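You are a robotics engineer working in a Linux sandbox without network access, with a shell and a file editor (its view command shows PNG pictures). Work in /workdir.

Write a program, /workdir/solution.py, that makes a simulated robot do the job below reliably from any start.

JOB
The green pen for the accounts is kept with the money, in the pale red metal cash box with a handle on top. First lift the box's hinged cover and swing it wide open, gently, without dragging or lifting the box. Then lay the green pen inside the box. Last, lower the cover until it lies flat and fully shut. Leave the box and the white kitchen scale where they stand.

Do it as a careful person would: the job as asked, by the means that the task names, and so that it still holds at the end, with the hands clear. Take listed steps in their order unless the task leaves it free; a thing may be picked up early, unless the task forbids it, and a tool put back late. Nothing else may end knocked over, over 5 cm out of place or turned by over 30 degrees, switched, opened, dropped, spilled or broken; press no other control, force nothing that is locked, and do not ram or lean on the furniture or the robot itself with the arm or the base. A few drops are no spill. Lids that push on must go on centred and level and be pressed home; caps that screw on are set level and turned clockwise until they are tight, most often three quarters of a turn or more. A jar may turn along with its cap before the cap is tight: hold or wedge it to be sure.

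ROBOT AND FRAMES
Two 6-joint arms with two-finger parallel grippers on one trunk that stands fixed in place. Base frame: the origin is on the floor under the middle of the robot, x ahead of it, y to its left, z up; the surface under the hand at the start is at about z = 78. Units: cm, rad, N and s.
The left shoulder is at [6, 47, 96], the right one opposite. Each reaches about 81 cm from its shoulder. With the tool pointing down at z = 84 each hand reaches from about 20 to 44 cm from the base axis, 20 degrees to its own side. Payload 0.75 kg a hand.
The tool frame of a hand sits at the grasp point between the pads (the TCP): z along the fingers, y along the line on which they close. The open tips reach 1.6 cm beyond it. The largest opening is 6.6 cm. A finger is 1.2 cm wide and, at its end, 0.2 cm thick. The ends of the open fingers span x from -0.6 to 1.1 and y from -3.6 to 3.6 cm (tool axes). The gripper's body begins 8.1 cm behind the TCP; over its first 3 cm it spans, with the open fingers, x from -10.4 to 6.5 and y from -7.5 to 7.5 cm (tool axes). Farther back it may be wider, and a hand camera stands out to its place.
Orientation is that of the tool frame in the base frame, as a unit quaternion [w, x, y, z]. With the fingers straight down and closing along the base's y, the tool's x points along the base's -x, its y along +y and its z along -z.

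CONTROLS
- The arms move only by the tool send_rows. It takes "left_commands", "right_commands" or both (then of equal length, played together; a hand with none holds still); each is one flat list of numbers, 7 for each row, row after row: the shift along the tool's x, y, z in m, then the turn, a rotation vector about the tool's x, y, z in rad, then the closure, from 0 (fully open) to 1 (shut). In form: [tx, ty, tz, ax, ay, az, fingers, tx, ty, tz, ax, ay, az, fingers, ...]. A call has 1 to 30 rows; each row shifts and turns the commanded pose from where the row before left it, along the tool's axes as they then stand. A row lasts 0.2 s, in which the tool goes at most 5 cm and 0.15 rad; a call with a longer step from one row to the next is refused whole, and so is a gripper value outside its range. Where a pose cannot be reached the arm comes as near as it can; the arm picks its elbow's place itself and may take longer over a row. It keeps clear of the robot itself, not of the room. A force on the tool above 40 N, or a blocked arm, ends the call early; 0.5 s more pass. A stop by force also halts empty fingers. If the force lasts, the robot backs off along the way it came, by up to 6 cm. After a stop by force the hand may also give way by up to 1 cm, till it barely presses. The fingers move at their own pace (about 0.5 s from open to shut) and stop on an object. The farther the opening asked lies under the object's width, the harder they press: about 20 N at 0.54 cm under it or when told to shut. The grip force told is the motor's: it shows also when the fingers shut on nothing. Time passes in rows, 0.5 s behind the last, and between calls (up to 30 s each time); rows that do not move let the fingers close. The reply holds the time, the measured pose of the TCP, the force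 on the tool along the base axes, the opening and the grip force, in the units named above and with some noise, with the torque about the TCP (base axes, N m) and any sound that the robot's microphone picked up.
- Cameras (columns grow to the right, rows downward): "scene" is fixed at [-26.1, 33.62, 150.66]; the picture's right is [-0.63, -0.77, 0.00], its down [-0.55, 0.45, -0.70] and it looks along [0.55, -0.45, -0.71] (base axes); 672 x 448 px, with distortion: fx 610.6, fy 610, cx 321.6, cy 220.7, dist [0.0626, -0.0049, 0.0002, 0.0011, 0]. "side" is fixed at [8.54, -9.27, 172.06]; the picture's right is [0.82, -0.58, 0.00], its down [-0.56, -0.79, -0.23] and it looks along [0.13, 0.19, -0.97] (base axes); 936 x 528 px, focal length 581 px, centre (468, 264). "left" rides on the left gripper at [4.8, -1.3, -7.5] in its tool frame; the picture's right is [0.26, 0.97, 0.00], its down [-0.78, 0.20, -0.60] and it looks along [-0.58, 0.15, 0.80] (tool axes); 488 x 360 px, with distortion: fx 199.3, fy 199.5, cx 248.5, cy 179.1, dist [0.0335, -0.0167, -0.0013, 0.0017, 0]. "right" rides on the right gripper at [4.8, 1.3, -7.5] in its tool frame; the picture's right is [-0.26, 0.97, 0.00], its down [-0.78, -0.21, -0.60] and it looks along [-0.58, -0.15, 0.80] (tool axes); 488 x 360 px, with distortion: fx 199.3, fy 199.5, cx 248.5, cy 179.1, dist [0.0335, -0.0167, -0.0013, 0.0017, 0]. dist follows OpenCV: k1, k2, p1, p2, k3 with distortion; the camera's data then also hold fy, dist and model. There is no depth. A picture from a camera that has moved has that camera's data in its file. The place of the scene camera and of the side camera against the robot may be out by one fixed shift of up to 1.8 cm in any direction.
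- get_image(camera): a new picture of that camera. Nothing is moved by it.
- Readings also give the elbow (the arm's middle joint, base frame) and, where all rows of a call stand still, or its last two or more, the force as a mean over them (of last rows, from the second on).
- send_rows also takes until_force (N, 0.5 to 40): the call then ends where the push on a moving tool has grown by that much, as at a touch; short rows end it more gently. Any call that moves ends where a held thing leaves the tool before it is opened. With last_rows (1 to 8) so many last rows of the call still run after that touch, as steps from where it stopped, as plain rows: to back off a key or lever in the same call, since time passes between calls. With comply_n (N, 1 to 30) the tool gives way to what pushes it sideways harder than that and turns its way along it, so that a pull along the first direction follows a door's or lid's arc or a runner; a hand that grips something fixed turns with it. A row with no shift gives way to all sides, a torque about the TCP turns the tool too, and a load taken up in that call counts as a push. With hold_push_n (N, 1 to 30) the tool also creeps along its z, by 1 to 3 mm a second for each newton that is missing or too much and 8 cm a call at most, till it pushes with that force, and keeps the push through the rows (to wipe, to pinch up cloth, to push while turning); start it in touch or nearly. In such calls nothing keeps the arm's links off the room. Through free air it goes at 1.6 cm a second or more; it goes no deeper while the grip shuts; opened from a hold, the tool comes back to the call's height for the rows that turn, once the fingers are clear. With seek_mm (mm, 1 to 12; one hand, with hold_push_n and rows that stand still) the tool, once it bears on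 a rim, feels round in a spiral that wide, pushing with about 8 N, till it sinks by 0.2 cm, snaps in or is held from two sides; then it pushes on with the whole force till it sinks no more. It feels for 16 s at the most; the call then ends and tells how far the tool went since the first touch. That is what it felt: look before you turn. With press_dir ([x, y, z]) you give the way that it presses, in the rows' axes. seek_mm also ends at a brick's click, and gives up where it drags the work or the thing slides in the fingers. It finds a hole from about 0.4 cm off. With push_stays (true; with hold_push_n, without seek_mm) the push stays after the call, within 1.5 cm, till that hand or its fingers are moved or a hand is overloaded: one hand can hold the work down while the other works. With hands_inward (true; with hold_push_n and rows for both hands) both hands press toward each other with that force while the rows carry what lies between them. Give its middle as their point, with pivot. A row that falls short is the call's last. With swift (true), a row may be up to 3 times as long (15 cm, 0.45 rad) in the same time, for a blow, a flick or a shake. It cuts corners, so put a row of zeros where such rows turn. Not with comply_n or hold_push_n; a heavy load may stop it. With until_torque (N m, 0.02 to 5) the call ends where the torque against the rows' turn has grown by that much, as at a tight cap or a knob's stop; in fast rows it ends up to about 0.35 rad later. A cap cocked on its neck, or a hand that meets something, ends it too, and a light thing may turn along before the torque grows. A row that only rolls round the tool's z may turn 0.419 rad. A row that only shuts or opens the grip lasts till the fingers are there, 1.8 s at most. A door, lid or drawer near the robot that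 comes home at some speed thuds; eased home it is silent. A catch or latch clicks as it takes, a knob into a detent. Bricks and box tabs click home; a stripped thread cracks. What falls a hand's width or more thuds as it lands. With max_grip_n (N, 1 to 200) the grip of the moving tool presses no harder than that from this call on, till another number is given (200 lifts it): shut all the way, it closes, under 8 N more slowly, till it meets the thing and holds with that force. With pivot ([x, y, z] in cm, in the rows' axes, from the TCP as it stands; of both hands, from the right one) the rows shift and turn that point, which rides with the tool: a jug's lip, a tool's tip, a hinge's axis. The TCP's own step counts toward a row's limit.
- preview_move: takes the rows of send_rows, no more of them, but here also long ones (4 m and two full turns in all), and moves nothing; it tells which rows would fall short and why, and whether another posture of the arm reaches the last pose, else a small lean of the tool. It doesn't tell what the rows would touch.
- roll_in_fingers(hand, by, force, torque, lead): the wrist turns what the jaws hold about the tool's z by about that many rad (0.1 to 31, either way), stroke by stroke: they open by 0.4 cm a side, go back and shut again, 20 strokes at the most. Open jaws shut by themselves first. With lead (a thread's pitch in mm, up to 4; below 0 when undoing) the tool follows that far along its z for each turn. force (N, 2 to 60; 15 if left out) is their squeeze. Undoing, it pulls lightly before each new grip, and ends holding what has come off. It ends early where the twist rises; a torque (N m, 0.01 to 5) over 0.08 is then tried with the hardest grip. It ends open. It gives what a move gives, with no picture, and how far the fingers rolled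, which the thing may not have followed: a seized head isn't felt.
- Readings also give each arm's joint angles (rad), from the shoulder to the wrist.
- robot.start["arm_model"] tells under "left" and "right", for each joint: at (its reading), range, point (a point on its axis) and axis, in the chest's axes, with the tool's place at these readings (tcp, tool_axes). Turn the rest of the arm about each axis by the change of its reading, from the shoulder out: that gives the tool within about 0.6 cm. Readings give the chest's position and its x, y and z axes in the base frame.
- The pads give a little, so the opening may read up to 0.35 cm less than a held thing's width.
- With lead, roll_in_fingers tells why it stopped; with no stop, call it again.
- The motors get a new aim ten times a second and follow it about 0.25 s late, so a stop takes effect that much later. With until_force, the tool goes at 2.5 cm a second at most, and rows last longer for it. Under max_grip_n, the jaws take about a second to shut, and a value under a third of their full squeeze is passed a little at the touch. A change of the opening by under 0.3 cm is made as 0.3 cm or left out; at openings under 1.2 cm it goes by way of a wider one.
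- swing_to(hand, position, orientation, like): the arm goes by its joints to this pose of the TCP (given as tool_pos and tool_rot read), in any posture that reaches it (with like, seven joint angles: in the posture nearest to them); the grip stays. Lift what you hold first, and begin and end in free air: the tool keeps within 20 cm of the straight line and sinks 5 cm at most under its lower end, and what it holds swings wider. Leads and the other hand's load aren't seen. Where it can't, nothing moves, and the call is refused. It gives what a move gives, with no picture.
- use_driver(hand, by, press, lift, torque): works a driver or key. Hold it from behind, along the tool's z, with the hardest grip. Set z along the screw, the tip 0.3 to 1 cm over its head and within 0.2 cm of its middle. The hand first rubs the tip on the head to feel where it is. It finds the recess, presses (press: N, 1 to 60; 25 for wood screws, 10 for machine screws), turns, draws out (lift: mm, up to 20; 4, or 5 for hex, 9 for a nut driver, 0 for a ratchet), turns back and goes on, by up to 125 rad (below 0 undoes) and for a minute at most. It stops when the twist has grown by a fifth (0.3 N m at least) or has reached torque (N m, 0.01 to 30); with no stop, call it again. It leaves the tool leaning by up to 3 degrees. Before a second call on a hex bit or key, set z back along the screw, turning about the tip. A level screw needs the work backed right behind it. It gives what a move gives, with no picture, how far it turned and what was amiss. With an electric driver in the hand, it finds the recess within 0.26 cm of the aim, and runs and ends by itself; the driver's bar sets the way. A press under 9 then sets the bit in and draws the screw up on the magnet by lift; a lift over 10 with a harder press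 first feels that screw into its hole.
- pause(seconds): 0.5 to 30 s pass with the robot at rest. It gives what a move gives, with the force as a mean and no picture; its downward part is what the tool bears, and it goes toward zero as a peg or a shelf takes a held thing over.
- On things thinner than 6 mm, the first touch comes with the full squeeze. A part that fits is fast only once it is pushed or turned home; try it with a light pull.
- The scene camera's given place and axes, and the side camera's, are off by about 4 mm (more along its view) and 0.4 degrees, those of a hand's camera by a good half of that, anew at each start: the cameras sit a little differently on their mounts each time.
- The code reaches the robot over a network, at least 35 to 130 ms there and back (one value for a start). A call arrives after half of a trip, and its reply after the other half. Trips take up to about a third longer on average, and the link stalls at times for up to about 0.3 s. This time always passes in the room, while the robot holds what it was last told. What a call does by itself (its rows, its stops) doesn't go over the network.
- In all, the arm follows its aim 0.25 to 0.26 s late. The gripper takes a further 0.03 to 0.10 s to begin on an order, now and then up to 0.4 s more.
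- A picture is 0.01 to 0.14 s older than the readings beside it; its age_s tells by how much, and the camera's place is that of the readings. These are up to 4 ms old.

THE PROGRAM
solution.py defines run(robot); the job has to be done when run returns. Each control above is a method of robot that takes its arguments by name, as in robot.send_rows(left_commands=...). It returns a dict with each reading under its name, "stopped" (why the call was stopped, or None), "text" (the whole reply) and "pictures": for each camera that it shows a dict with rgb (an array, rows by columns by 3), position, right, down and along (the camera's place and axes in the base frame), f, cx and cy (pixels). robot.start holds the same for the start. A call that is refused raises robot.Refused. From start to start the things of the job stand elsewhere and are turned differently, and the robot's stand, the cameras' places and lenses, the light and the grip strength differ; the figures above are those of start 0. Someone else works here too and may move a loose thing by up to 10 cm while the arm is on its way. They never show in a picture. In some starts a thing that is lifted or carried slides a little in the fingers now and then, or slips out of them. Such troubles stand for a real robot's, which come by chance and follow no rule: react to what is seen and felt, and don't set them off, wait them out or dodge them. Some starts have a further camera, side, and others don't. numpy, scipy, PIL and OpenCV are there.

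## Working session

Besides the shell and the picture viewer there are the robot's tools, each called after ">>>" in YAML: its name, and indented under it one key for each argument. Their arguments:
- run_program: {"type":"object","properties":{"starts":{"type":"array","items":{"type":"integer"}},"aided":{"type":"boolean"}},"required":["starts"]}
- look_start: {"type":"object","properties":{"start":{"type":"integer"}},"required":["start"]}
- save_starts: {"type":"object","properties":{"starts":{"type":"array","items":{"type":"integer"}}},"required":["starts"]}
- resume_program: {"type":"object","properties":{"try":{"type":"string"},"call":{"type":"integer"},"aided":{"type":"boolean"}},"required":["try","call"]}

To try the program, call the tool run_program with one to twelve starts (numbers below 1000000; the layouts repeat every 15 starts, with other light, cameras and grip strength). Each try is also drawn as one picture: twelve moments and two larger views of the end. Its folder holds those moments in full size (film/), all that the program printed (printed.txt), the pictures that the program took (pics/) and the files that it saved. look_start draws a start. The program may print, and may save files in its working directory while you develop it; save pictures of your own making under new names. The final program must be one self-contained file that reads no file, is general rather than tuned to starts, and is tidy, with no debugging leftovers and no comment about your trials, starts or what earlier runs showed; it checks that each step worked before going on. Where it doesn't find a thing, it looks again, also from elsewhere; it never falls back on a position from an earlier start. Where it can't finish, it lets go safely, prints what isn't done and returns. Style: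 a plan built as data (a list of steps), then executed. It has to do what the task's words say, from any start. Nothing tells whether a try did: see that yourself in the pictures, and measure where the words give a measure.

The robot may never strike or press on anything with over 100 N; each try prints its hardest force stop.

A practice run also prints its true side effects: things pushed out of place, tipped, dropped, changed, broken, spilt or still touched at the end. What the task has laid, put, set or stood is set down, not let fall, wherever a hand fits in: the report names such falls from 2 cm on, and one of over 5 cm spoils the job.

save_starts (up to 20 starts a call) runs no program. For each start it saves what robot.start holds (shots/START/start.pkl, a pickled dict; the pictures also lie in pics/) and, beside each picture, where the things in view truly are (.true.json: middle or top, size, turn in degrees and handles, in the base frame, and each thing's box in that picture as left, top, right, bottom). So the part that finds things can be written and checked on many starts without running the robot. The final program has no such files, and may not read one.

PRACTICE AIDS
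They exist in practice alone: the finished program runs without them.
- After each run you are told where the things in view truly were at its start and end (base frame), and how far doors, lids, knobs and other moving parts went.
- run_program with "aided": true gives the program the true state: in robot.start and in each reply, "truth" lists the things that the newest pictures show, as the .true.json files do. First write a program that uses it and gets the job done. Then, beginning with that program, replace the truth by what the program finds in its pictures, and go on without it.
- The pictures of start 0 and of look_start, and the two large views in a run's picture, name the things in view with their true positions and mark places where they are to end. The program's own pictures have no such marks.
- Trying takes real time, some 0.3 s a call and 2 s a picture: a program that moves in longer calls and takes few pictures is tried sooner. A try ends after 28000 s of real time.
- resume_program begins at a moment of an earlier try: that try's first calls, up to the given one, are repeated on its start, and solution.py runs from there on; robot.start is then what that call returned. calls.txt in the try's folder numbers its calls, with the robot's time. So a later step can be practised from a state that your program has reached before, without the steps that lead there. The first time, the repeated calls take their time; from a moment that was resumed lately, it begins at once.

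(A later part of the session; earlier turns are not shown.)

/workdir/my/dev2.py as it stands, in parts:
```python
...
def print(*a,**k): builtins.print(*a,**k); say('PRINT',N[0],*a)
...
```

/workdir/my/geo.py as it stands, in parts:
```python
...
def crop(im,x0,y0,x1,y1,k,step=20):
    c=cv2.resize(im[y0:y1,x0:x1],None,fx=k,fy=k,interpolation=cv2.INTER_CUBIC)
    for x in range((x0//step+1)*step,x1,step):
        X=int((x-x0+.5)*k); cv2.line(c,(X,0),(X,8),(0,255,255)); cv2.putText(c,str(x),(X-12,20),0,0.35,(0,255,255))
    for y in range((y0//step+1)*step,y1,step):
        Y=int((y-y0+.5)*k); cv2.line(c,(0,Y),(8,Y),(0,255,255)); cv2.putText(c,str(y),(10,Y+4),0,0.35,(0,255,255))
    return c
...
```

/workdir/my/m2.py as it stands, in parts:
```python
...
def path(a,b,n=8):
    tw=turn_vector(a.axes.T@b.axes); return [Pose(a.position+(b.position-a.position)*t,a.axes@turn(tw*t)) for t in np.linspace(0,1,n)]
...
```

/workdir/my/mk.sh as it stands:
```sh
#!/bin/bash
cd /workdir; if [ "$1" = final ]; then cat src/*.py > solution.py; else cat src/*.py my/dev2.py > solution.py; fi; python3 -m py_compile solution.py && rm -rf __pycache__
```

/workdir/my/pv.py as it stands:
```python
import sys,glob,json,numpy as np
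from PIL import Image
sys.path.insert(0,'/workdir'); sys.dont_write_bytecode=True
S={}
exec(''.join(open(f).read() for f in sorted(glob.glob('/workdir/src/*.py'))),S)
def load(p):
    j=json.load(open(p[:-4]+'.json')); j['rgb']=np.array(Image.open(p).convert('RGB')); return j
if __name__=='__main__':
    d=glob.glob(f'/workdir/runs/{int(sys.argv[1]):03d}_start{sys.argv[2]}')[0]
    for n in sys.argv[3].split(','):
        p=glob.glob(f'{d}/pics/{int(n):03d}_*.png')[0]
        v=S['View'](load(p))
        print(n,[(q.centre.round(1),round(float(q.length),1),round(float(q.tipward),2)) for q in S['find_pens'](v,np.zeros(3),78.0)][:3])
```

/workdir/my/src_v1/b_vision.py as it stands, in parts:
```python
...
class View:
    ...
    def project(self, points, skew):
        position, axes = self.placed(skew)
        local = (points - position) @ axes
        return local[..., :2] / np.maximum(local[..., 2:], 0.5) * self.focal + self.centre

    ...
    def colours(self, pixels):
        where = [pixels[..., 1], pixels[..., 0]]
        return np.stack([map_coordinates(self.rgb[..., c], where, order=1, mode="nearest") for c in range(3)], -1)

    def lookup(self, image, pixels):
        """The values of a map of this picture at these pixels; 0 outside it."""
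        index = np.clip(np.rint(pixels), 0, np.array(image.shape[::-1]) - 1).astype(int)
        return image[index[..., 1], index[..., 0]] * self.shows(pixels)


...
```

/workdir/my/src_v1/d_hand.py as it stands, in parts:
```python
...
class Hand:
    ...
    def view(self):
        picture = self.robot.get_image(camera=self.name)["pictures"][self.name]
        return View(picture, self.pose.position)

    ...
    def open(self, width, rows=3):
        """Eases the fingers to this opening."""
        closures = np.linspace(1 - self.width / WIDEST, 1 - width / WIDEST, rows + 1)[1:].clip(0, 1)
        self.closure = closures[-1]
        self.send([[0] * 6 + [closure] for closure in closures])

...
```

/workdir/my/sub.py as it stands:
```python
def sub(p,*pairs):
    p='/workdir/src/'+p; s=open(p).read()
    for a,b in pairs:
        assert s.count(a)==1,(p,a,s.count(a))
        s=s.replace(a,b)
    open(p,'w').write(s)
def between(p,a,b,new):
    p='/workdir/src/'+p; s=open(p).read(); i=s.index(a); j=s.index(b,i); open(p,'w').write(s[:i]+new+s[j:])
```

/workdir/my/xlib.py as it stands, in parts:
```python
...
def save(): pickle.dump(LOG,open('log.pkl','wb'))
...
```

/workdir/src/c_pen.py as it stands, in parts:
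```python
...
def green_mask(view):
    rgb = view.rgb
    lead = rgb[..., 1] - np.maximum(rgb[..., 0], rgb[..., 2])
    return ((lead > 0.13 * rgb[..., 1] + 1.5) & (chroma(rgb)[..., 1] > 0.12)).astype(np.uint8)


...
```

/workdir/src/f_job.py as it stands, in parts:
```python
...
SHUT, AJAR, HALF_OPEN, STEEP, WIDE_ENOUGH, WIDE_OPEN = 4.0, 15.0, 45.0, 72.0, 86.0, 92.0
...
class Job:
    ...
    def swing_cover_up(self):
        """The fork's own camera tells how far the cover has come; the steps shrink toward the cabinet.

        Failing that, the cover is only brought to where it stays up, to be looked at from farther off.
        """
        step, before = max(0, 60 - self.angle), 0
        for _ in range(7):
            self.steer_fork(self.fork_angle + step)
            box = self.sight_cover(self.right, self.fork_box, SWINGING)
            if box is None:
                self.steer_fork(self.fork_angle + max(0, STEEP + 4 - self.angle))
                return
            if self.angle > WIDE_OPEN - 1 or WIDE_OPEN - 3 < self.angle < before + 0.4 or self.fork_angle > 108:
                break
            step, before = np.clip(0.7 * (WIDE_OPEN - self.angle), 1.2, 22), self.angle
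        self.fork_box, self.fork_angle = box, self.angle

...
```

```bash
cd /workdir; sed -n 8,48p runs/031_start120/out.txt | cut -c1-210; cd my; python3 sm.py 31
```

```text
   32 fit d[ 0.64 -0.07  0.38] yaw -0.1 ang 32.7 (32.4) skew[0.7 2.3 2.1] 140 0.87 s3 
   35 fit d[ 0.28 -0.83  0.59] yaw -0.2 ang 32.9 (32.7) skew[1.2 1.8 3. ] 108 0.68 s4 
36 fork_cover t=51 w 0.56 4.6 fork 33 | lid 32.8 box [35.8, 11.1] 0 pen ([21.1, -6.0, 78.5], -90.0, 0)
   44 fit d[ 0.55 -0.18  0.45] yaw -0.1 ang 32.8 (32.1) skew[ 0.3  2.  -1.5] 112 0.94 s1 
44 hand_cover_over t=59 w 6.6 4.62 fork 44 | lid 32.1 box [35.8, 11.1] 0 pen ([21.1, -6.0, 78.5], -90.0, 0)
   49 fit d[ 0.48 -0.55  0.72] yaw 0.2 ang 64.1 (63.1) skew[1.2 2.5 2.2] 110 0.81 s4 
   53 fit d[ 0.47 -0.87  0.71] yaw 0.3 ang 84.2 (83.0) skew[0.7 2.8 2.2] 86 0.72 s4 
   55 fit d[ 0.47 -0.03  0.6 ] yaw 0.2 ang 90.5 (89.1) skew[0.5 3.6 2.4] 77 0.69 s9 
   57 fit d[ 0.58 -0.13  0.77] yaw 0.1 ang 89.6 (89.4) skew[1.1 1.8 2.6] 79 0.72 s5 
57 swing_cover_up t=72 w 6.6 5.36 fork 90 | lid 89.4 box [35.8, 11.2] 0 pen ([21.1, -6.0, 78.5], -90.0, 0)
60 draw_fork_out t=77 w 6.6 6.6 fork None | lid 89.7 box [35.8, 11.2] 0 pen ([21.1, -6.0, 78.5], -90.0, 0)
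   61 fit d[ 0.93 -0.71  0.99] yaw -0.1 ang 90.2 (89.7) skew[1.7 1.8 1.6] 134 0.86 s3 
61 check_open t=77 w 6.6 6.6 fork None | lid 89.7 box [35.8, 11.2] 0 pen ([21.1, -6.0, 78.5], -90.0, 0)
64 rest_hands t=86 w 6.6 6.6 fork None | lid 89.7 box [35.8, 11.2] 0 pen ([21.1, -6.0, 78.5], -90.0, 0)
   68 fit d[-0.08  0.09  0.63] yaw -0.1 ang 89.7 (89.7) skew[-1.  -0.9 -1.7] 175 0.72 s1 
   73 fit d[0.29 0.09 1.07] yaw -0.1 ang 89.4 (89.7) skew[-0.3 -2.  -2.3] 177 0.80 s4 
   74 pens [] ([21.1, -6.0, 78.5], -90.0)
74 look_into_box t=96 w 6.6 6.6 fork None | lid 89.7 box [35.8, 11.2] 0 pen ([21.1, -6.0, 78.5], -90.0, 0)
   76 pens [(array([21.21, -5.68, 79.57]), 89, 6.8, -0.47)] ([21.1, -6.0, 78.5], -90.0)
76 find_pen t=99 w 6.6 6.6 fork None | lid 89.7 box [35.8, 11.2] 0 pen ([21.1, -6.0, 78.5], -90.0, 0)
   79 pens [] ([21.1, -6.0, 78.5], -90.0)
79 close_in_on_pen t=102 w 6.6 3.56 fork None | lid 89.7 box [35.8, 11.2] 0 pen ([21.1, -6.0, 78.5], -90.0, 0)
79 pick_up_pen t=102 w 6.6 3.56 fork None | lid 89.7 box [35.8, 11.2] 0 pen ([21.1, -6.0, 78.5], -90.0, 0)
PRINT 79 Trouble in the step 'lay the green pen in the box': the pen is not where it was seen
82 raise_right t=106 w 6.6 3.56 fork None | lid 89.7 box [35.8, 11.2] 0 pen ([21.1, -6.0, 78.5], -90.0, 0)
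83 rest_right t=108 w 6.6 6.6 fork None | lid 89.7 box [35.8, 11.2] 0 pen ([21.1, -6.0, 78.5], -90.0, 0)
   85 fit d[ 0.93 -0.35  0.27] yaw 0.0 ang 91.3 (89.7) skew[ 0.8  1.3 -1.9] 162 0.93 s1 
85 watch_box t=110 w 6.6 6.6 fork None | lid 89.7 box [35.8, 11.2] 0 pen ([21.1, -6.0, 78.5], -90.0, 0)
86 rest_hands t=114 w 6.6 6.6 fork None | lid 89.7 box [35.8, 11.2] 0 pen ([21.1, -6.0, 78.5], -90.0, 0)
   90 fit d[0.04 0.16 0.79] yaw 0.0 ang 89.4 (89.7) skew[-1.  -1.3 -1.7] 184 0.81 s2 
   91 pens [] ([21.1, -6.0, 78.5], -90.0)
91 look_into_box t=119 w 6.6 6.6 fork None | lid 89.7 box [35.8, 11.2] 0 pen ([21.1, -6.0, 78.5], -90.0, 0)
   93 pens [] ([21.1, -6.0, 78.5], -90.0)
   95 pens [(array([20.9 , -5.94, 79.29]), 90, 7.0, -0.57)] ([21.1, -6.0, 78.5], -90.0)
95 find_pen t=124 w 6.6 6.6 fork None | lid 89.7 box [35.8, 11.2] 0 pen ([21.1, -6.0, 78.5], -90.0, 0)
   97 pens [(array([22.03, -5.35, 79.29]), 89, 7.7, -0.7)] ([21.1, -6.0, 78.5], -90.0)
   100 pens [(array([21.65, -5.81, 79.29]), 89, 7.4, -0.61)] ([21.1, -6.0, 78.5], -90.0)
   103 pens [(array([21.84, -5.6 , 79.29]), 88, 7.6, -0.8)] ([21.1, -6.0, 78.5], -90.0)
103 close_in_on_pen t=130 w 6.6 3.58 fork None | lid 89.7 box [35.8, 11.2] 0 pen ([21.1, -6.0, 78.5], -90.0, 0)
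   112 still [1 1 1 1 1 1 1 1 0 0 0 0 0 0 0]
121 grip_pen t=147 w 6.6 0.84 fork None | lid 89.7 box [35.8, 11.2] 0 pen ([21.0, -6.0, 78.5], -91.0, 17)
031_start120 moved [-0.2  0.5] up 0.0 tilt 0 drop 1 F 23 {'lift_cover': 1.0, 'shut_cover': 0.3} [] weak [] off []
031_start125 moved [-0.5  0.3] up 0.0 tilt 0 drop 0 F 29 {'lift_cover': 1.1} [] weak [] off []
031_start129 moved [-0.3  0.4] up 0.0 tilt 0 drop 0 F 21 {'lift_cover': 0.8, 'swing_cover_do': 0.5, 'shut_cover': 0.4} [] weak [] off []
```

```bash
cd /workdir; cat > my/gm.py <<'E'
import sys,glob,pickle,numpy as np,cv2
sys.path.insert(0,'/workdir/my'); sys.dont_write_bytecode=True
from pv import S
from PIL import Image,ImageDraw
d=glob.glob(f'/workdir/runs/{int(sys.argv[1]):03d}_start{sys.argv[2]}')[0]
L={e[0]:e for e in pickle.load(open(d+'/log.pkl','rb'))}
ns=list(map(int,sys.argv[3].split(',')))
M=Image.new('RGB',(330*len(ns),2*330))
for i,n in enumerate(ns):
    _,tag,name,kw,r=L[n]; v=S['View'](r['pictures'][kw['camera']]); g=S['green_mask'](v)
    t=[t for k in range(n,0,-1) for t in L[k][4].get('truth',[]) if t['name']=='pen' and 'centre' in t][0]
    c=v.project(np.array(t['centre'],float),np.zeros(3)); box=(int(c[0]-82),int(c[1]-100),int(c[0]+83),int(c[1]+65))
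    rgb=(255*(v.rgb.clip(0,255)/255)**0.6).astype(np.uint8); o=rgb.copy(); o[g>0]=(255,0,255)
    for k,a in enumerate((rgb,o)):
        im=Image.fromarray(a).crop(box).resize((330,330),Image.NEAREST); ImageDraw.Draw(im).text((3,3),str(n),fill='yellow'); M.paste(im,(330*i,330*k))
M.save('/workdir/my/a.png')
E
python3 my/gm.py 31 120 79,93,100,112
```

```text
(no output)
```

View /workdir/my/a.png

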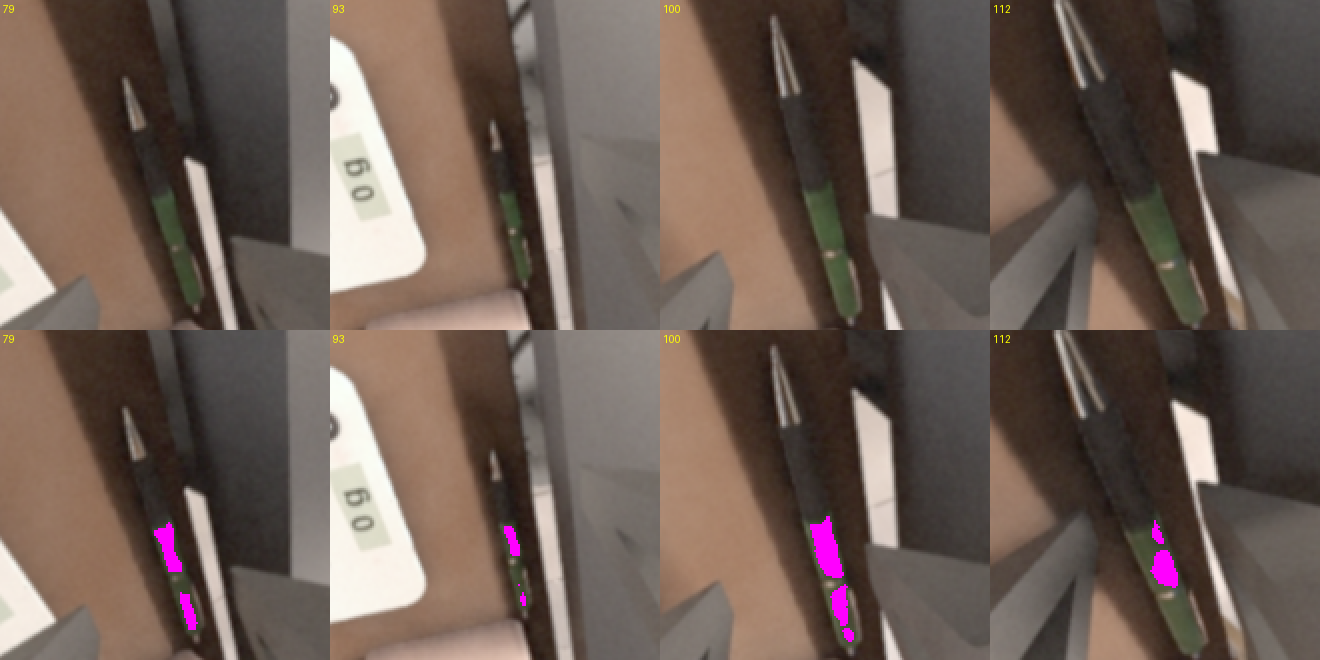

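```bash
cd /workdir; cat > my/gc.py <<'E'
import pickle,sys,glob,numpy as np
sys.path.insert(0,'/workdir/my'); sys.dont_write_bytecode=True
from pv import S
np.set_printoptions(precision=2,suppress=True,linewidth=200)
L={e[0]:e for e in pickle.load(open('/workdir/runs/031_start120/log.pkl','rb'))}
for n,pts in ((79,[(165,205),(175,240),(181,265),(188,290),(150,160),(120,220),(40,150)]),(93,[(182,205),(186,245),(190,262),(45,205),(60,160)]),(112,[(150,210),(165,235),(185,290),(200,310),(115,140),(200,150)])):
    _,tag,name,kw,r=L[n]; v=S['View'](r['pictures']['right'])
    c=v.project(np.array([21.1,-6,78.5]),np.zeros(3)); o=np.array([int(c[0]-82),int(c[1]-100)])
    col=v.colours(o+np.array(pts)/2); print(n); print(np.c_[col,S['chroma'](col)])
E
python3 my/gc.py
```

```text
79
[[ 26.63  37.03  18.97  -0.3    0.6 ]
 [ 27.07  34.32  16.77  -0.22   0.64]
 [ 26.06  32.65  17.01  -0.2    0.58]
 [ 24.45  32.17  15.35  -0.25   0.65]
 [ 14.24  12.21  10.61   0.13   0.11]
 [ 94.62  61.4   41.22   0.42   0.38]
 [101.84  66.83  47.15   0.41   0.33]]
93
[[ 19.78  27.94  11.77  -0.31   0.74]
 [ 27.87  33.29  18.29  -0.16   0.53]
 [ 30.07  35.45  18.09  -0.15   0.6 ]
 [202.3  201.07 172.34   0.01   0.15]
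 [232.72 235.99 230.32  -0.01   0.02]]
112
[[ 32.92  34.99  18.9   -0.06   0.55]
 [ 31.76  40.37  20.95  -0.22   0.59]
 [ 40.53  43.36  24.03  -0.06   0.54]
 [ 38.37  42.66  27.07  -0.1    0.42]
 [ 14.69  10.98   9.19   0.24   0.14]
 [166.99 153.75 145.38   0.08   0.05]]
```

```bash
cd /workdir; cat > my/pg.py <<'E'
import sys,glob,pickle,os,numpy as np,cv2
sys.path.insert(0,'/workdir/my'); sys.dont_write_bytecode=True
from pv import S
chroma=S['chroma']; base=S['green_mask']
def olive(a,b,g=14):
    def f(view):
        c=chroma(view.rgb); return base(view)|((c[...,0]<a)&(c[...,1]>b)&(view.rgb[...,1]>g)).astype(np.uint8)
    return f
def line(k,t,g=14):
    def f(view):
        c=chroma(view.rgb); return base(view)|((k*np.minimum(c[...,1],0.7)-c[...,0]>t)&(c[...,1]>0.3)&(view.rgb[...,1]>g)).astype(np.uint8)
    return f
V={'now':base,'o0,.35':olive(0,.35),'o-.03,.35':olive(-.03,.35),'o.05,.4':olive(.05,.4),'l.4,.17':line(.4,.17)}
R={k:dict(miss=[],len=[],false=[],tip=[],still=[],shift=[]) for k in V}
for d in sorted(glob.glob('/workdir/runs/0*_start*')):
    if int(d.split('/')[-1][:3])<18: continue
    try: L=pickle.load(open(d+'/log.pkl','rb'))
    except Exception: continue
    hinge=None; t=None; last={}
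    for n,tag,name,kw,r in L:
        for x in r.get('truth',[]):
            if x['name']=='cash box lid' and 'pivot' in x: hinge=np.array(x['pivot'])
            if x['name']=='pen' and 'centre' in x: t=x
        if name!='get_image' or hinge is None or t is None or tag not in('find_pen','close_in_on_pen','look_into_box','lay_pen','grip_pen'): continue
        cam=kw['camera']; v=S['View'](r['pictures'][cam]); g=78.6 if tag in('look_into_box','lay_pen') else 78.0; ref=None
        for k,f in V.items():
            S['green_mask']=f; hit=None; idn=f"{d.split('/')[-1][:3]}:{d.split('start')[-1]}:{n}"
            if tag=='grip_pen':
                pen=last.get(k)
                if pen is not None and np.linalg.norm(pen.centre[:2]-t['centre'][:2])<4.5:
                    bar=pen.centre+np.outer(np.linspace(-.5,.5,15)*8,pen.way)
                    R[k]['still'].append(v.lookup(cv2.dilate(f(v),np.ones((21,21),np.uint8)),v.project(bar,np.zeros(3))).mean())
                continue
            for q in S['find_pens'](v,np.zeros(3),g):
                if np.linalg.norm(q.centre[:2]-t['centre'][:2])<7: hit=hit or q
                elif 16<q.centre[0]<hinge[0]+5 and -55<q.centre[1]-hinge[1]<15: R[k]['false'].append((idn,round(q.length,1),round(q.tipward,2)))
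            if tag=='look_into_box': continue
            if hit:
                last[k]=hit; y=np.radians(t['yaw']); R[k]['len'].append(hit.length); R[k]['tip'].append(np.sign(np.array([np.cos(y),np.sin(y),0])@hit.way)*hit.tipward)
                if k=='now': ref=hit
                elif ref: R[k]['shift'].append(np.linalg.norm(ref.centre-hit.centre))
            else: R[k]['miss'].append(idn)
np.set_printoptions(precision=2,suppress=True,linewidth=200)
for k,r in R.items():
    print(k,'miss',len(r['miss']),[m for m in r['miss'] if k=='now' or m not in R['now']['miss']],'false',r['false'][:6],len(r['false']))
    print('   len',np.percentile(r['len'],[0,2,10,50,90,100]),'tip',np.percentile(r['tip'],[0,2,10]),'still',np.percentile(r['still'],[0,2,5,10,50]),'shift',np.percentile(r['shift'] or [0],[50,95,100]))
E
time python3 my/pg.py
```

```text
now miss 5 ['018:71:81', '018:71:92', '025:95:115', '031:120:79', '031:120:93'] false [] 0
   len [4.98 6.24 7.21 7.96 8.5  9.05] tip [0.14 0.48 0.64] still [0.6  0.6  0.69 0.91 1.  ] shift [0. 0. 0.]
o0,.35 miss 1 [] false [] 0
   len [5.06 6.34 7.38 8.1  8.7  9.17] tip [0.18 0.44 0.64] still [0.6  0.66 0.77 0.91 1.  ] shift [0.03 0.11 0.62]
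o-.03,.35 miss 2 [] false [] 0
   len [4.62 6.33 7.36 8.08 8.69 9.17] tip [0.16 0.46 0.64] still [0.6  0.66 0.77 0.93 1.  ] shift [0.03 0.09 0.59]
o.05,.4 miss 1 [] false [] 0
   len [4.22 6.23 7.35 8.08 8.68 9.19] tip [0.16 0.43 0.64] still [0.6  0.72 0.77 0.91 1.  ] shift [0.04 0.12 0.72]
l.4,.17 miss 1 [] false [] 0
   len [5.14 6.56 7.44 8.14 8.74 9.25] tip [0.18 0.44 0.65] still [0.6  0.72 0.77 0.93 1.  ] shift [0.03 0.11 0.69]
real	0m41.982s
user	0m41.622s
sys	0m1.919s
```

```bash
cd /workdir/my; python3 - <<'E'
from sub import *
sub('c_pen.py',
('''    rgb = view.rgb
    lead = rgb[..., 1] - np.maximum(rgb[..., 0], rgb[..., 2])
    return ((lead > 0.13 * rgb[..., 1] + 1.5) & (chroma(rgb)[..., 1] > 0.12)).astype(np.uint8)
''','''    """What is green, or as olive as green gets in the shade."""
    red, green, blue = np.moveaxis(view.rgb, -1, 0)
    reddish, yellowish = np.moveaxis(chroma(view.rgb), -1, 0)
    lit = (green - np.maximum(red, blue) > 0.13 * green + 1.5) & (yellowish > 0.12)
    shaded = (reddish < 0.02) & (yellowish > 0.35) & (green > 14)
    return (lit | shaded).astype(np.uint8)
'''))
sub('f_job.py',
('''        step, before = max(0, 60 - self.angle), 0
        for _ in range(7):
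''','''        step, before, stalls = max(0, 60 - self.angle), 0, 0
        for _ in range(8):
'''),
('''            if self.angle > WIDE_OPEN - 1 or WIDE_OPEN - 3 < self.angle < before + 0.4 or self.fork_angle > 108:
''','''            stalls += WIDE_OPEN - 3 < self.angle < before + 0.4
            if self.angle > WIDE_OPEN - 1 or stalls == 2 or self.fork_angle > 108:
'''))
E
cd /workdir; my/mk.sh; awk 'length>120' solution.py | head -3
```

```text
    return f"lid {l and l['now']} box {l and l['pivot'][:2]} {b and round(b['yaw']+90)} pen {p and (p['centre'],p['yaw'],p.get('tilt'))}"
    def __init__(s,robot): s.r=robot; s.start=robot.start; s.Refused=robot.Refused; s.readings=dict(robot.start); s.note(robot.start)
            LOG.append((N[0],TAG[0],name,{k:v for k,v in kw.items() if 'commands' not in k},dict(s.readings) if name=='get_image' else {k:v for k,v in rep.items() if k!='pictures'}))
```

>>> run_program:
  starts: [120,135,150,144]
  aided: true

```text
start 120: the program ran to its end; ended at 242 s after 185 calls; force stops 0; side effects: none; picture: runs/032_start120/film.png
truly, at the start (base frame, cm): cash box lid middle [29.0, 11.0, 84.7], turned to -0.0 degrees (shut 0.0, open 100.0); pen middle [21.1, -6.0, 78.5], turned -90.0 degrees; coriander drawer middle [48.2, -6.2, 102.4], slid to 0.0 (shut 0.0, open 11.3); cardamom drawer middle [48.2, -6.2, 111.9], slid to 0.0 (shut 0.0, open 11.3); cumin drawer middle [48.2, 6.1, 102.4], slid to 0.0 (shut 0.0, open 11.3); pepper drawer middle [48.2, -18.5, 102.4], slid to 0.0 (shut 0.0, open 11.3); cloves drawer middle [48.2, 6.1, 111.9], slid to 0.0 (shut 0.0, open 11.3); fenugreek drawer middle [48.2, -18.5, 111.9], slid to 0.0 (shut 0.0, open 11.3); dried anchovies drawer middle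 [48.2, -6.2, 121.4], slid to 0.0 (shut 0.0, open 11.3); cumin packet middle [50.0, 6.1, 100.9]; curry powder drawer middle [48.2, 18.4, 111.9], slid to 0.0 (shut 0.0, open 11.3); salt drawer middle [48.2, 18.4, 121.4], slid to 0.0 (shut 0.0, open 11.3); sugar drawer middle [48.2, 6.1, 121.4], slid to 0.0 (shut 0.0, open 11.3); peanuts drawer middle [48.2, -18.5, 121.4], slid to 0.0 (shut 0.0, open 11.3); turmeric drawer middle [48.2, 18.4, 102.4], slid to 0.0 (shut 0.0, open 11.3); kitchen scale tare button middle [30.5, -17.5, 79.9], slid to -0.0 (shut 0.0, open 0.2)
truly, at the end (base frame, cm): cash box lid middle [28.4, 11.4, 84.7], turned to -0.0 degrees (shut 0.0, open 100.0); pen middle [27.3, 11.0, 79.0], turned -89.0 degrees; cash box middle [28.6, 11.4, 81.0], turned -90.0 degrees; kitchen scale tare button middle [30.5, -17.5, 79.9], slid to -0.0 (shut 0.0, open 0.2); coconut jam can middle [42.0, 35.2, 84.0], turned -81.0 degrees; turmeric drawer middle [48.2, 18.4, 102.4], slid to 0.0 (shut 0.0, open 11.3); curry powder drawer middle [48.2, 18.4, 111.9], slid to 0.0 (shut 0.0, open 11.3); sweet corn can middle [42.1, 43.1, 84.0], turned -95.0 degrees; salt drawer middle [48.2, 18.4, 121.4], slid to 0.0 (shut 0.0, open 11.3); pepper drawer middle [48.2, -18.5, 102.4], slid to 0.0 (shut 0.0, open 11.3); cumin drawer middle [48.2, 6.1, 102.4], slid to 0.0 (shut 0.0, open 11.3); cloves drawer middle [48.2, 6.1, 111.9], slid to 0.0 (shut 0.0, open 11.3); fenugreek drawer middle [48.2, -18.5, 111.9], slid to 0.0 (shut 0.0, open 11.3); cumin packet middle [50.0, 6.1, 100.9]; lychees can middle [42.0, 51.5, 84.0], turned -81.0 degrees; lychees can middle [33.1, 59.6, 84.0], turned -98.0 degrees
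truly, parts that move: cash box lid turns from 0 (shut) to 100 (open) degrees: -0 at the start, -0 to 92.1 on the way, -0 at the end; coriander drawer slides from 0 (shut) to 113 (open) mm: 0 at the start, 0 to 0 on the way, 0 at the end; cardamom drawer slides from 0 (shut) to 113 (open) mm: 0 at the start, 0 to 0 on the way, 0 at the end; cumin drawer slides from 0 (shut) to 113 (open) mm: 0 at the start, 0 to 0 on the way, 0 at the end; pepper drawer slides from 0 (shut) to 113 (open) mm: 0 at the start, 0 to 0 on the way, 0 at the end; cloves drawer slides from 0 (shut) to 113 (open) mm: 0 at the start, 0 to 0 on the way, 0 at the end; fenugreek drawer slides from 0 (shut) to 113 (open) mm: 0 at the start, 0 to 0 on the way, 0 at the end; dried anchovies drawer slides from 0 (shut) to 113 (open) mm: 0 at the start, 0 to 0 on the way, 0 at the end
Done: the green pen is in the box and the cover is shut.

start 135: the program ran to its end; ended at 230 s after 179 calls; force stops 0; side effects: none; picture: runs/032_start135/film.png
truly, at the start (base frame, cm): cash box lid middle [29.0, 11.0, 84.7], turned to -0.0 degrees (shut 0.0, open 100.0); pen middle [21.1, -6.0, 78.5], turned -90.0 degrees; coriander drawer middle [48.2, -6.2, 102.4], slid to 0.0 (shut 0.0, open 11.3); cardamom drawer middle [48.2, -6.2, 111.9], slid to 0.0 (shut 0.0, open 11.3); cumin drawer middle [48.2, 6.1, 102.4], slid to 0.0 (shut 0.0, open 11.3); cardamom packet middle [50.0, -6.2, 110.4], turned -90.0 degrees; coriander packet middle [50.0, -6.2, 100.9]; cloves drawer middle [48.2, 6.1, 111.9], slid to 0.0 (shut 0.0, open 11.3); curry powder drawer middle [48.2, 18.4, 111.9], slid to 0.0 (shut 0.0, open 11.3); dried anchovies drawer middle [48.2, -6.2, 121.4], slid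 to 0.0 (shut 0.0, open 11.3); pepper drawer middle [48.2, -18.5, 102.4], slid to 0.0 (shut 0.0, open 11.3); fenugreek drawer middle [48.2, -18.5, 111.9], slid to 0.0 (shut 0.0, open 11.3); turmeric drawer middle [48.2, 18.4, 102.4], slid to 0.0 (shut 0.0, open 11.3); sugar drawer middle [48.2, 6.1, 121.4], slid to 0.0 (shut 0.0, open 11.3); salt drawer middle [48.2, 18.4, 121.4], slid to 0.0 (shut 0.0, open 11.3); pepper packet middle [50.0, -18.5, 100.9]
truly, at the end (base frame, cm): cash box lid middle [29.0, 11.4, 84.7], turned to -0.0 degrees (shut 0.0, open 100.0); pen middle [28.6, 10.5, 79.0], turned -90.0 degrees; cash box middle [29.1, 11.4, 81.0], turned -89.0 degrees; kitchen scale tare button middle [30.5, -17.5, 79.9], slid to -0.0 (shut 0.0, open 0.2); coconut jam can middle [42.0, 35.2, 84.0], turned -81.0 degrees; turmeric drawer middle [48.2, 18.4, 102.4], slid to 0.0 (shut 0.0, open 11.3); curry powder drawer middle [48.2, 18.4, 111.9], slid to 0.0 (shut 0.0, open 11.3); sweet corn can middle [42.1, 43.1, 84.0], turned -95.0 degrees; salt drawer middle [48.2, 18.4, 121.4], slid to 0.0 (shut 0.0, open 11.3); pepper drawer middle [48.2, -18.5, 102.4], slid to 0.0 (shut 0.0, open 11.3); cumin drawer middle [48.2, 6.1, 102.4], slid to 0.0 (shut 0.0, open 11.3); cloves drawer middle [48.2, 6.1, 111.9], slid to 0.0 (shut 0.0, open 11.3); fenugreek drawer middle [48.2, -18.5, 111.9], slid to 0.0 (shut 0.0, open 11.3); pepper packet middle [50.0, -18.5, 100.9]; cumin packet middle [50.0, 6.1, 100.9]; lychees can middle [42.0, 51.5, 84.0], turned -81.0 degrees
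truly, parts that move: cash box lid turns from 0 (shut) to 100 (open) degrees: -0 at the start, -0 to 95.4 on the way, -0 at the end; coriander drawer slides from 0 (shut) to 113 (open) mm: 0 at the start, 0 to 0 on the way, 0 at the end; cardamom drawer slides from 0 (shut) to 113 (open) mm: 0 at the start, 0 to 0 on the way, 0 at the end; cumin drawer slides from 0 (shut) to 113 (open) mm: 0 at the start, 0 to 0 on the way, 0 at the end; cloves drawer slides from 0 (shut) to 113 (open) mm: 0 at the start, 0 to 0 on the way, 0 at the end; curry powder drawer slides from 0 (shut) to 113 (open) mm: 0 at the start, 0 to 0 on the way, 0 at the end; dried anchovies drawer slides from 0 (shut) to 113 (open) mm: 0 at the start, 0 to 0 on the way, 0 at the end; pepper drawer slides from 0 (shut) to 113 (open) mm: 0 at the start, 0 to 0 on the way, 0 at the end
Done: the green pen is in the box and the cover is shut.

start 150: the program ran to its end; ended at 236 s after 177 calls; force stops 0; side effects: none; picture: runs/032_start150/film.png
truly, at the start (base frame, cm): cash box lid middle [29.0, 11.0, 84.7], turned to -0.0 degrees (shut 0.0, open 100.0); pen middle [21.1, -6.0, 78.5], turned -90.0 degrees; coriander drawer middle [48.2, -6.1, 102.4], slid to 0.0 (shut 0.0, open 11.3); cardamom drawer middle [48.2, -6.1, 111.9], slid to 0.0 (shut 0.0, open 11.3); cumin drawer middle [48.2, 6.2, 102.4], slid to 0.0 (shut 0.0, open 11.3); pepper drawer middle [48.2, -18.4, 102.4], slid to 0.0 (shut 0.0, open 11.3); cloves drawer middle [48.2, 6.2, 111.9], slid to 0.0 (shut 0.0, open 11.3); fenugreek drawer middle [48.2, -18.4, 111.9], slid to 0.0 (shut 0.0, open 11.3); dried anchovies drawer middle [48.2, -6.1, 121.4], slid to 0.0 (shut 0.0, open 11.3); cumin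 packet middle [50.0, 6.2, 100.9]; curry powder drawer middle [48.2, 18.5, 111.9], slid to 0.0 (shut 0.0, open 11.3); sugar drawer middle [48.2, 6.2, 121.4], slid to 0.0 (shut 0.0, open 11.3); peanuts drawer middle [48.2, -18.4, 121.4], slid to 0.0 (shut 0.0, open 11.3); salt drawer middle [48.2, 18.5, 121.4], slid to 0.0 (shut 0.0, open 11.3); turmeric drawer middle [48.2, 18.5, 102.4], slid to 0.0 (shut 0.0, open 11.3); kitchen scale tare button middle [30.5, -17.5, 79.9], slid to -0.0 (shut 0.0, open 0.2)
truly, at the end (base frame, cm): cash box lid middle [28.6, 11.4, 84.7], turned to -0.0 degrees (shut 0.0, open 100.0); pen middle [27.6, 11.0, 79.0], turned -88.0 degrees; cash box middle [28.8, 11.4, 81.0], turned -90.0 degrees; kitchen scale tare button middle [30.5, -17.5, 79.9], slid to -0.0 (shut 0.0, open 0.2); coconut jam can middle [42.0, 35.2, 84.0], turned -81.0 degrees; turmeric drawer middle [48.2, 18.5, 102.4], slid to 0.0 (shut 0.0, open 11.3); curry powder drawer middle [48.2, 18.5, 111.9], slid to 0.0 (shut 0.0, open 11.3); sweet corn can middle [42.1, 43.1, 84.0], turned -95.0 degrees; salt drawer middle [48.2, 18.5, 121.4], slid to 0.0 (shut 0.0, open 11.3); pepper drawer middle [48.2, -18.4, 102.4], slid to 0.0 (shut 0.0, open 11.3); cumin drawer middle [48.2, 6.2, 102.4], slid to 0.0 (shut 0.0, open 11.3); cloves drawer middle [48.2, 6.2, 111.9], slid to 0.0 (shut 0.0, open 11.3); fenugreek drawer middle [48.2, -18.4, 111.9], slid to 0.0 (shut 0.0, open 11.3); lychees can middle [42.0, 51.5, 84.0], turned -81.0 degrees; coconut jam can middle [50.9, 35.3, 84.0], turned -91.0 degrees; kitchen scale middle [39.1, -12.0, 78.9], turned -90.0 degrees
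truly, parts that move: cash box lid turns from 0 (shut) to 100 (open) degrees: -0 at the start, -0 to 91.6 on the way, -0 at the end; coriander drawer slides from 0 (shut) to 113 (open) mm: 0 at the start, 0 to 0 on the way, 0 at the end; cardamom drawer slides from 0 (shut) to 113 (open) mm: 0 at the start, 0 to 0 on the way, 0 at the end; cumin drawer slides from 0 (shut) to 113 (open) mm: 0 at the start, 0 to 0 on the way, 0 at the end; pepper drawer slides from 0 (shut) to 113 (open) mm: 0 at the start, 0 to 0 on the way, 0 at the end; cloves drawer slides from 0 (shut) to 113 (open) mm: 0 at the start, 0 to 0 on the way, 0 at the end; fenugreek drawer slides from 0 (shut) to 113 (open) mm: 0 at the start, 0 to 0 on the way, 0 at the end; dried anchovies drawer slides from 0 (shut) to 113 (open) mm: 0 at the start, 0 to 0 on the way, 0 at the end
Done: the green pen is in the box and the cover is shut.

start 144: the program ran to its end; ended at 283 s after 211 calls; force stops 0; side effects: none; picture: runs/032_start144/film.png
truly, at the start (base frame, cm): cash box lid middle [34.9, 6.5, 84.7], turned to -0.0 degrees (shut 0.0, open 100.0); pen middle [24.8, -18.7, 78.5], turned 101.0 degrees; coriander drawer middle [48.2, -6.2, 102.4], slid to 0.0 (shut 0.0, open 11.3); cardamom drawer middle [48.2, -6.2, 111.9], slid to 0.0 (shut 0.0, open 11.3); cardamom packet middle [50.0, -6.2, 110.4], turned -90.0 degrees; cloves drawer middle [48.2, 6.1, 111.9], slid to 0.0 (shut 0.0, open 11.3); curry powder drawer middle [48.2, 18.4, 111.9], slid to 0.0 (shut 0.0, open 11.3); coriander packet middle [50.0, -6.2, 100.9]; pepper drawer middle [48.2, -18.5, 102.4], slid to 0.0 (shut 0.0, open 11.3); fenugreek drawer middle [48.2, -18.5, 111.9], slid to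 0.0 (shut 0.0, open 11.3); cumin drawer middle [48.2, 6.1, 102.4], slid to 0.0 (shut 0.0, open 11.3); turmeric drawer middle [48.2, 18.4, 102.4], slid to 0.0 (shut 0.0, open 11.3); curry powder packet middle [50.0, 18.4, 110.4], turned -90.0 degrees; fenugreek packet middle [50.0, -18.5, 110.4], turned -90.0 degrees; dried anchovies drawer middle [48.2, -6.2, 121.4], slid to 0.0 (shut 0.0, open 11.3); sugar drawer middle [48.2, 6.1, 121.4], slid to 0.0 (shut 0.0, open 11.3)
truly, at the end (base frame, cm): cash box lid middle [34.7, 6.8, 84.7], turned to -0.0 degrees (shut 0.0, open 100.0); pen middle [34.0, 6.1, 79.2], turned 90.0 degrees; coconut jam can middle [42.0, 35.2, 84.0], turned -81.0 degrees; turmeric drawer middle [48.2, 18.4, 102.4], slid to 0.0 (shut 0.0, open 11.3); kitchen scale tare button middle [36.4, -22.0, 79.9], slid to -0.0 (shut 0.0, open 0.2); curry powder drawer middle [48.2, 18.4, 111.9], slid to 0.0 (shut 0.0, open 11.3); turmeric packet middle [50.0, 18.4, 100.9]; sweet corn can middle [42.1, 43.1, 84.0], turned -95.0 degrees; cash box middle [34.9, 6.8, 81.0], turned -90.0 degrees; curry powder packet middle [50.0, 18.4, 110.4], turned -90.0 degrees; salt drawer middle [48.2, 18.4, 121.4], slid to 0.0 (shut 0.0, open 11.3); cumin drawer middle [48.2, 6.1, 102.4], slid to 0.0 (shut 0.0, open 11.3); pepper drawer middle [48.2, -18.5, 102.4], slid to 0.0 (shut 0.0, open 11.3); cloves drawer middle [48.2, 6.1, 111.9], slid to 0.0 (shut 0.0, open 11.3); lychees can middle [42.0, 51.5, 84.0], turned -81.0 degrees; fenugreek drawer middle [48.2, -18.5, 111.9], slid to 0.0 (shut 0.0, open 11.3)
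truly, parts that move: cash box lid turns from 0 (shut) to 100 (open) degrees: -0 at the start, -0 to 92.9 on the way, -0 at the end; coriander drawer slides from 0 (shut) to 113 (open) mm: 0 at the start, 0 to 0 on the way, 0 at the end; cardamom drawer slides from 0 (shut) to 113 (open) mm: 0 at the start, 0 to 0 on the way, 0 at the end; cloves drawer slides from 0 (shut) to 113 (open) mm: 0 at the start, 0 to 0 on the way, 0 at the end; curry powder drawer slides from 0 (shut) to 113 (open) mm: 0 at the start, 0 to 0 on the way, 0 at the end; pepper drawer slides from 0 (shut) to 113 (open) mm: 0 at the start, 0 to 0 on the way, 0 at the end; fenugreek drawer slides from 0 (shut) to 113 (open) mm: 0 at the start, 0 to 0 on the way, 0 at the end; cumin drawer slides from 0 (shut) to 113 (open) mm: 0 at the start, 0 to 0 on the way, 0 at the end
Trouble in the step 'lay the green pen in the box': the right arm was stopped: stopped in row 3 (right hand): the held thing left the tool; the commanded pose is now the measured one
Done: the green pen is in the box and the cover is shut.
```

```bash
cd /workdir/my; python3 sm.py 32 | cut -c1-260; cd ..; my/mk.sh final; cp solution.py my/final_v2.py; md5sum solution.py; awk 'length>120' solution.py | wc -l; grep -c -i "truth\|pickle\|debug" solution.py; tail -4 solution.py
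```

```text
032_start120 moved [-0.5  0.4] up 0.0 tilt 0 drop 2 F 23 {'lift_cover': 0.6} [] weak ['35:102/0.64'] off []
032_start135 moved [0.  0.4] up 0.0 tilt 0 drop 0 F 22 {'take_handle': 0.4, 'lift_cover': 1.1, 'swing_cover_up': 0.3, 'swing_cover_do': 0.4} [] weak [] off []
032_start144 moved [-0.1  0.4] up 0.0 tilt 0 drop 0 F 21 {'lift_cover': 0.7, 'swing_cover_do': 0.4, 'shut_cover': 0.6} [] weak [] off ['53:79.6/82.4', '102:108.0/92.9', '102:101.8/92.9']
032_start150 moved [-0.3  0.4] up 0.0 tilt 0 drop 1 F 22 {'lift_cover': 0.9, 'shut_cover': 0.3} [] weak [] off []
5ac15d03827b0ec815c4482ed1594902  solution.py
0
0
    for action in LETTING_GO:
        with suppress(Trouble, robot.Refused):
            action(job)
    print("Not done: " + "; ".join(step.goal for step in PLAN[number:]) + ".")
```

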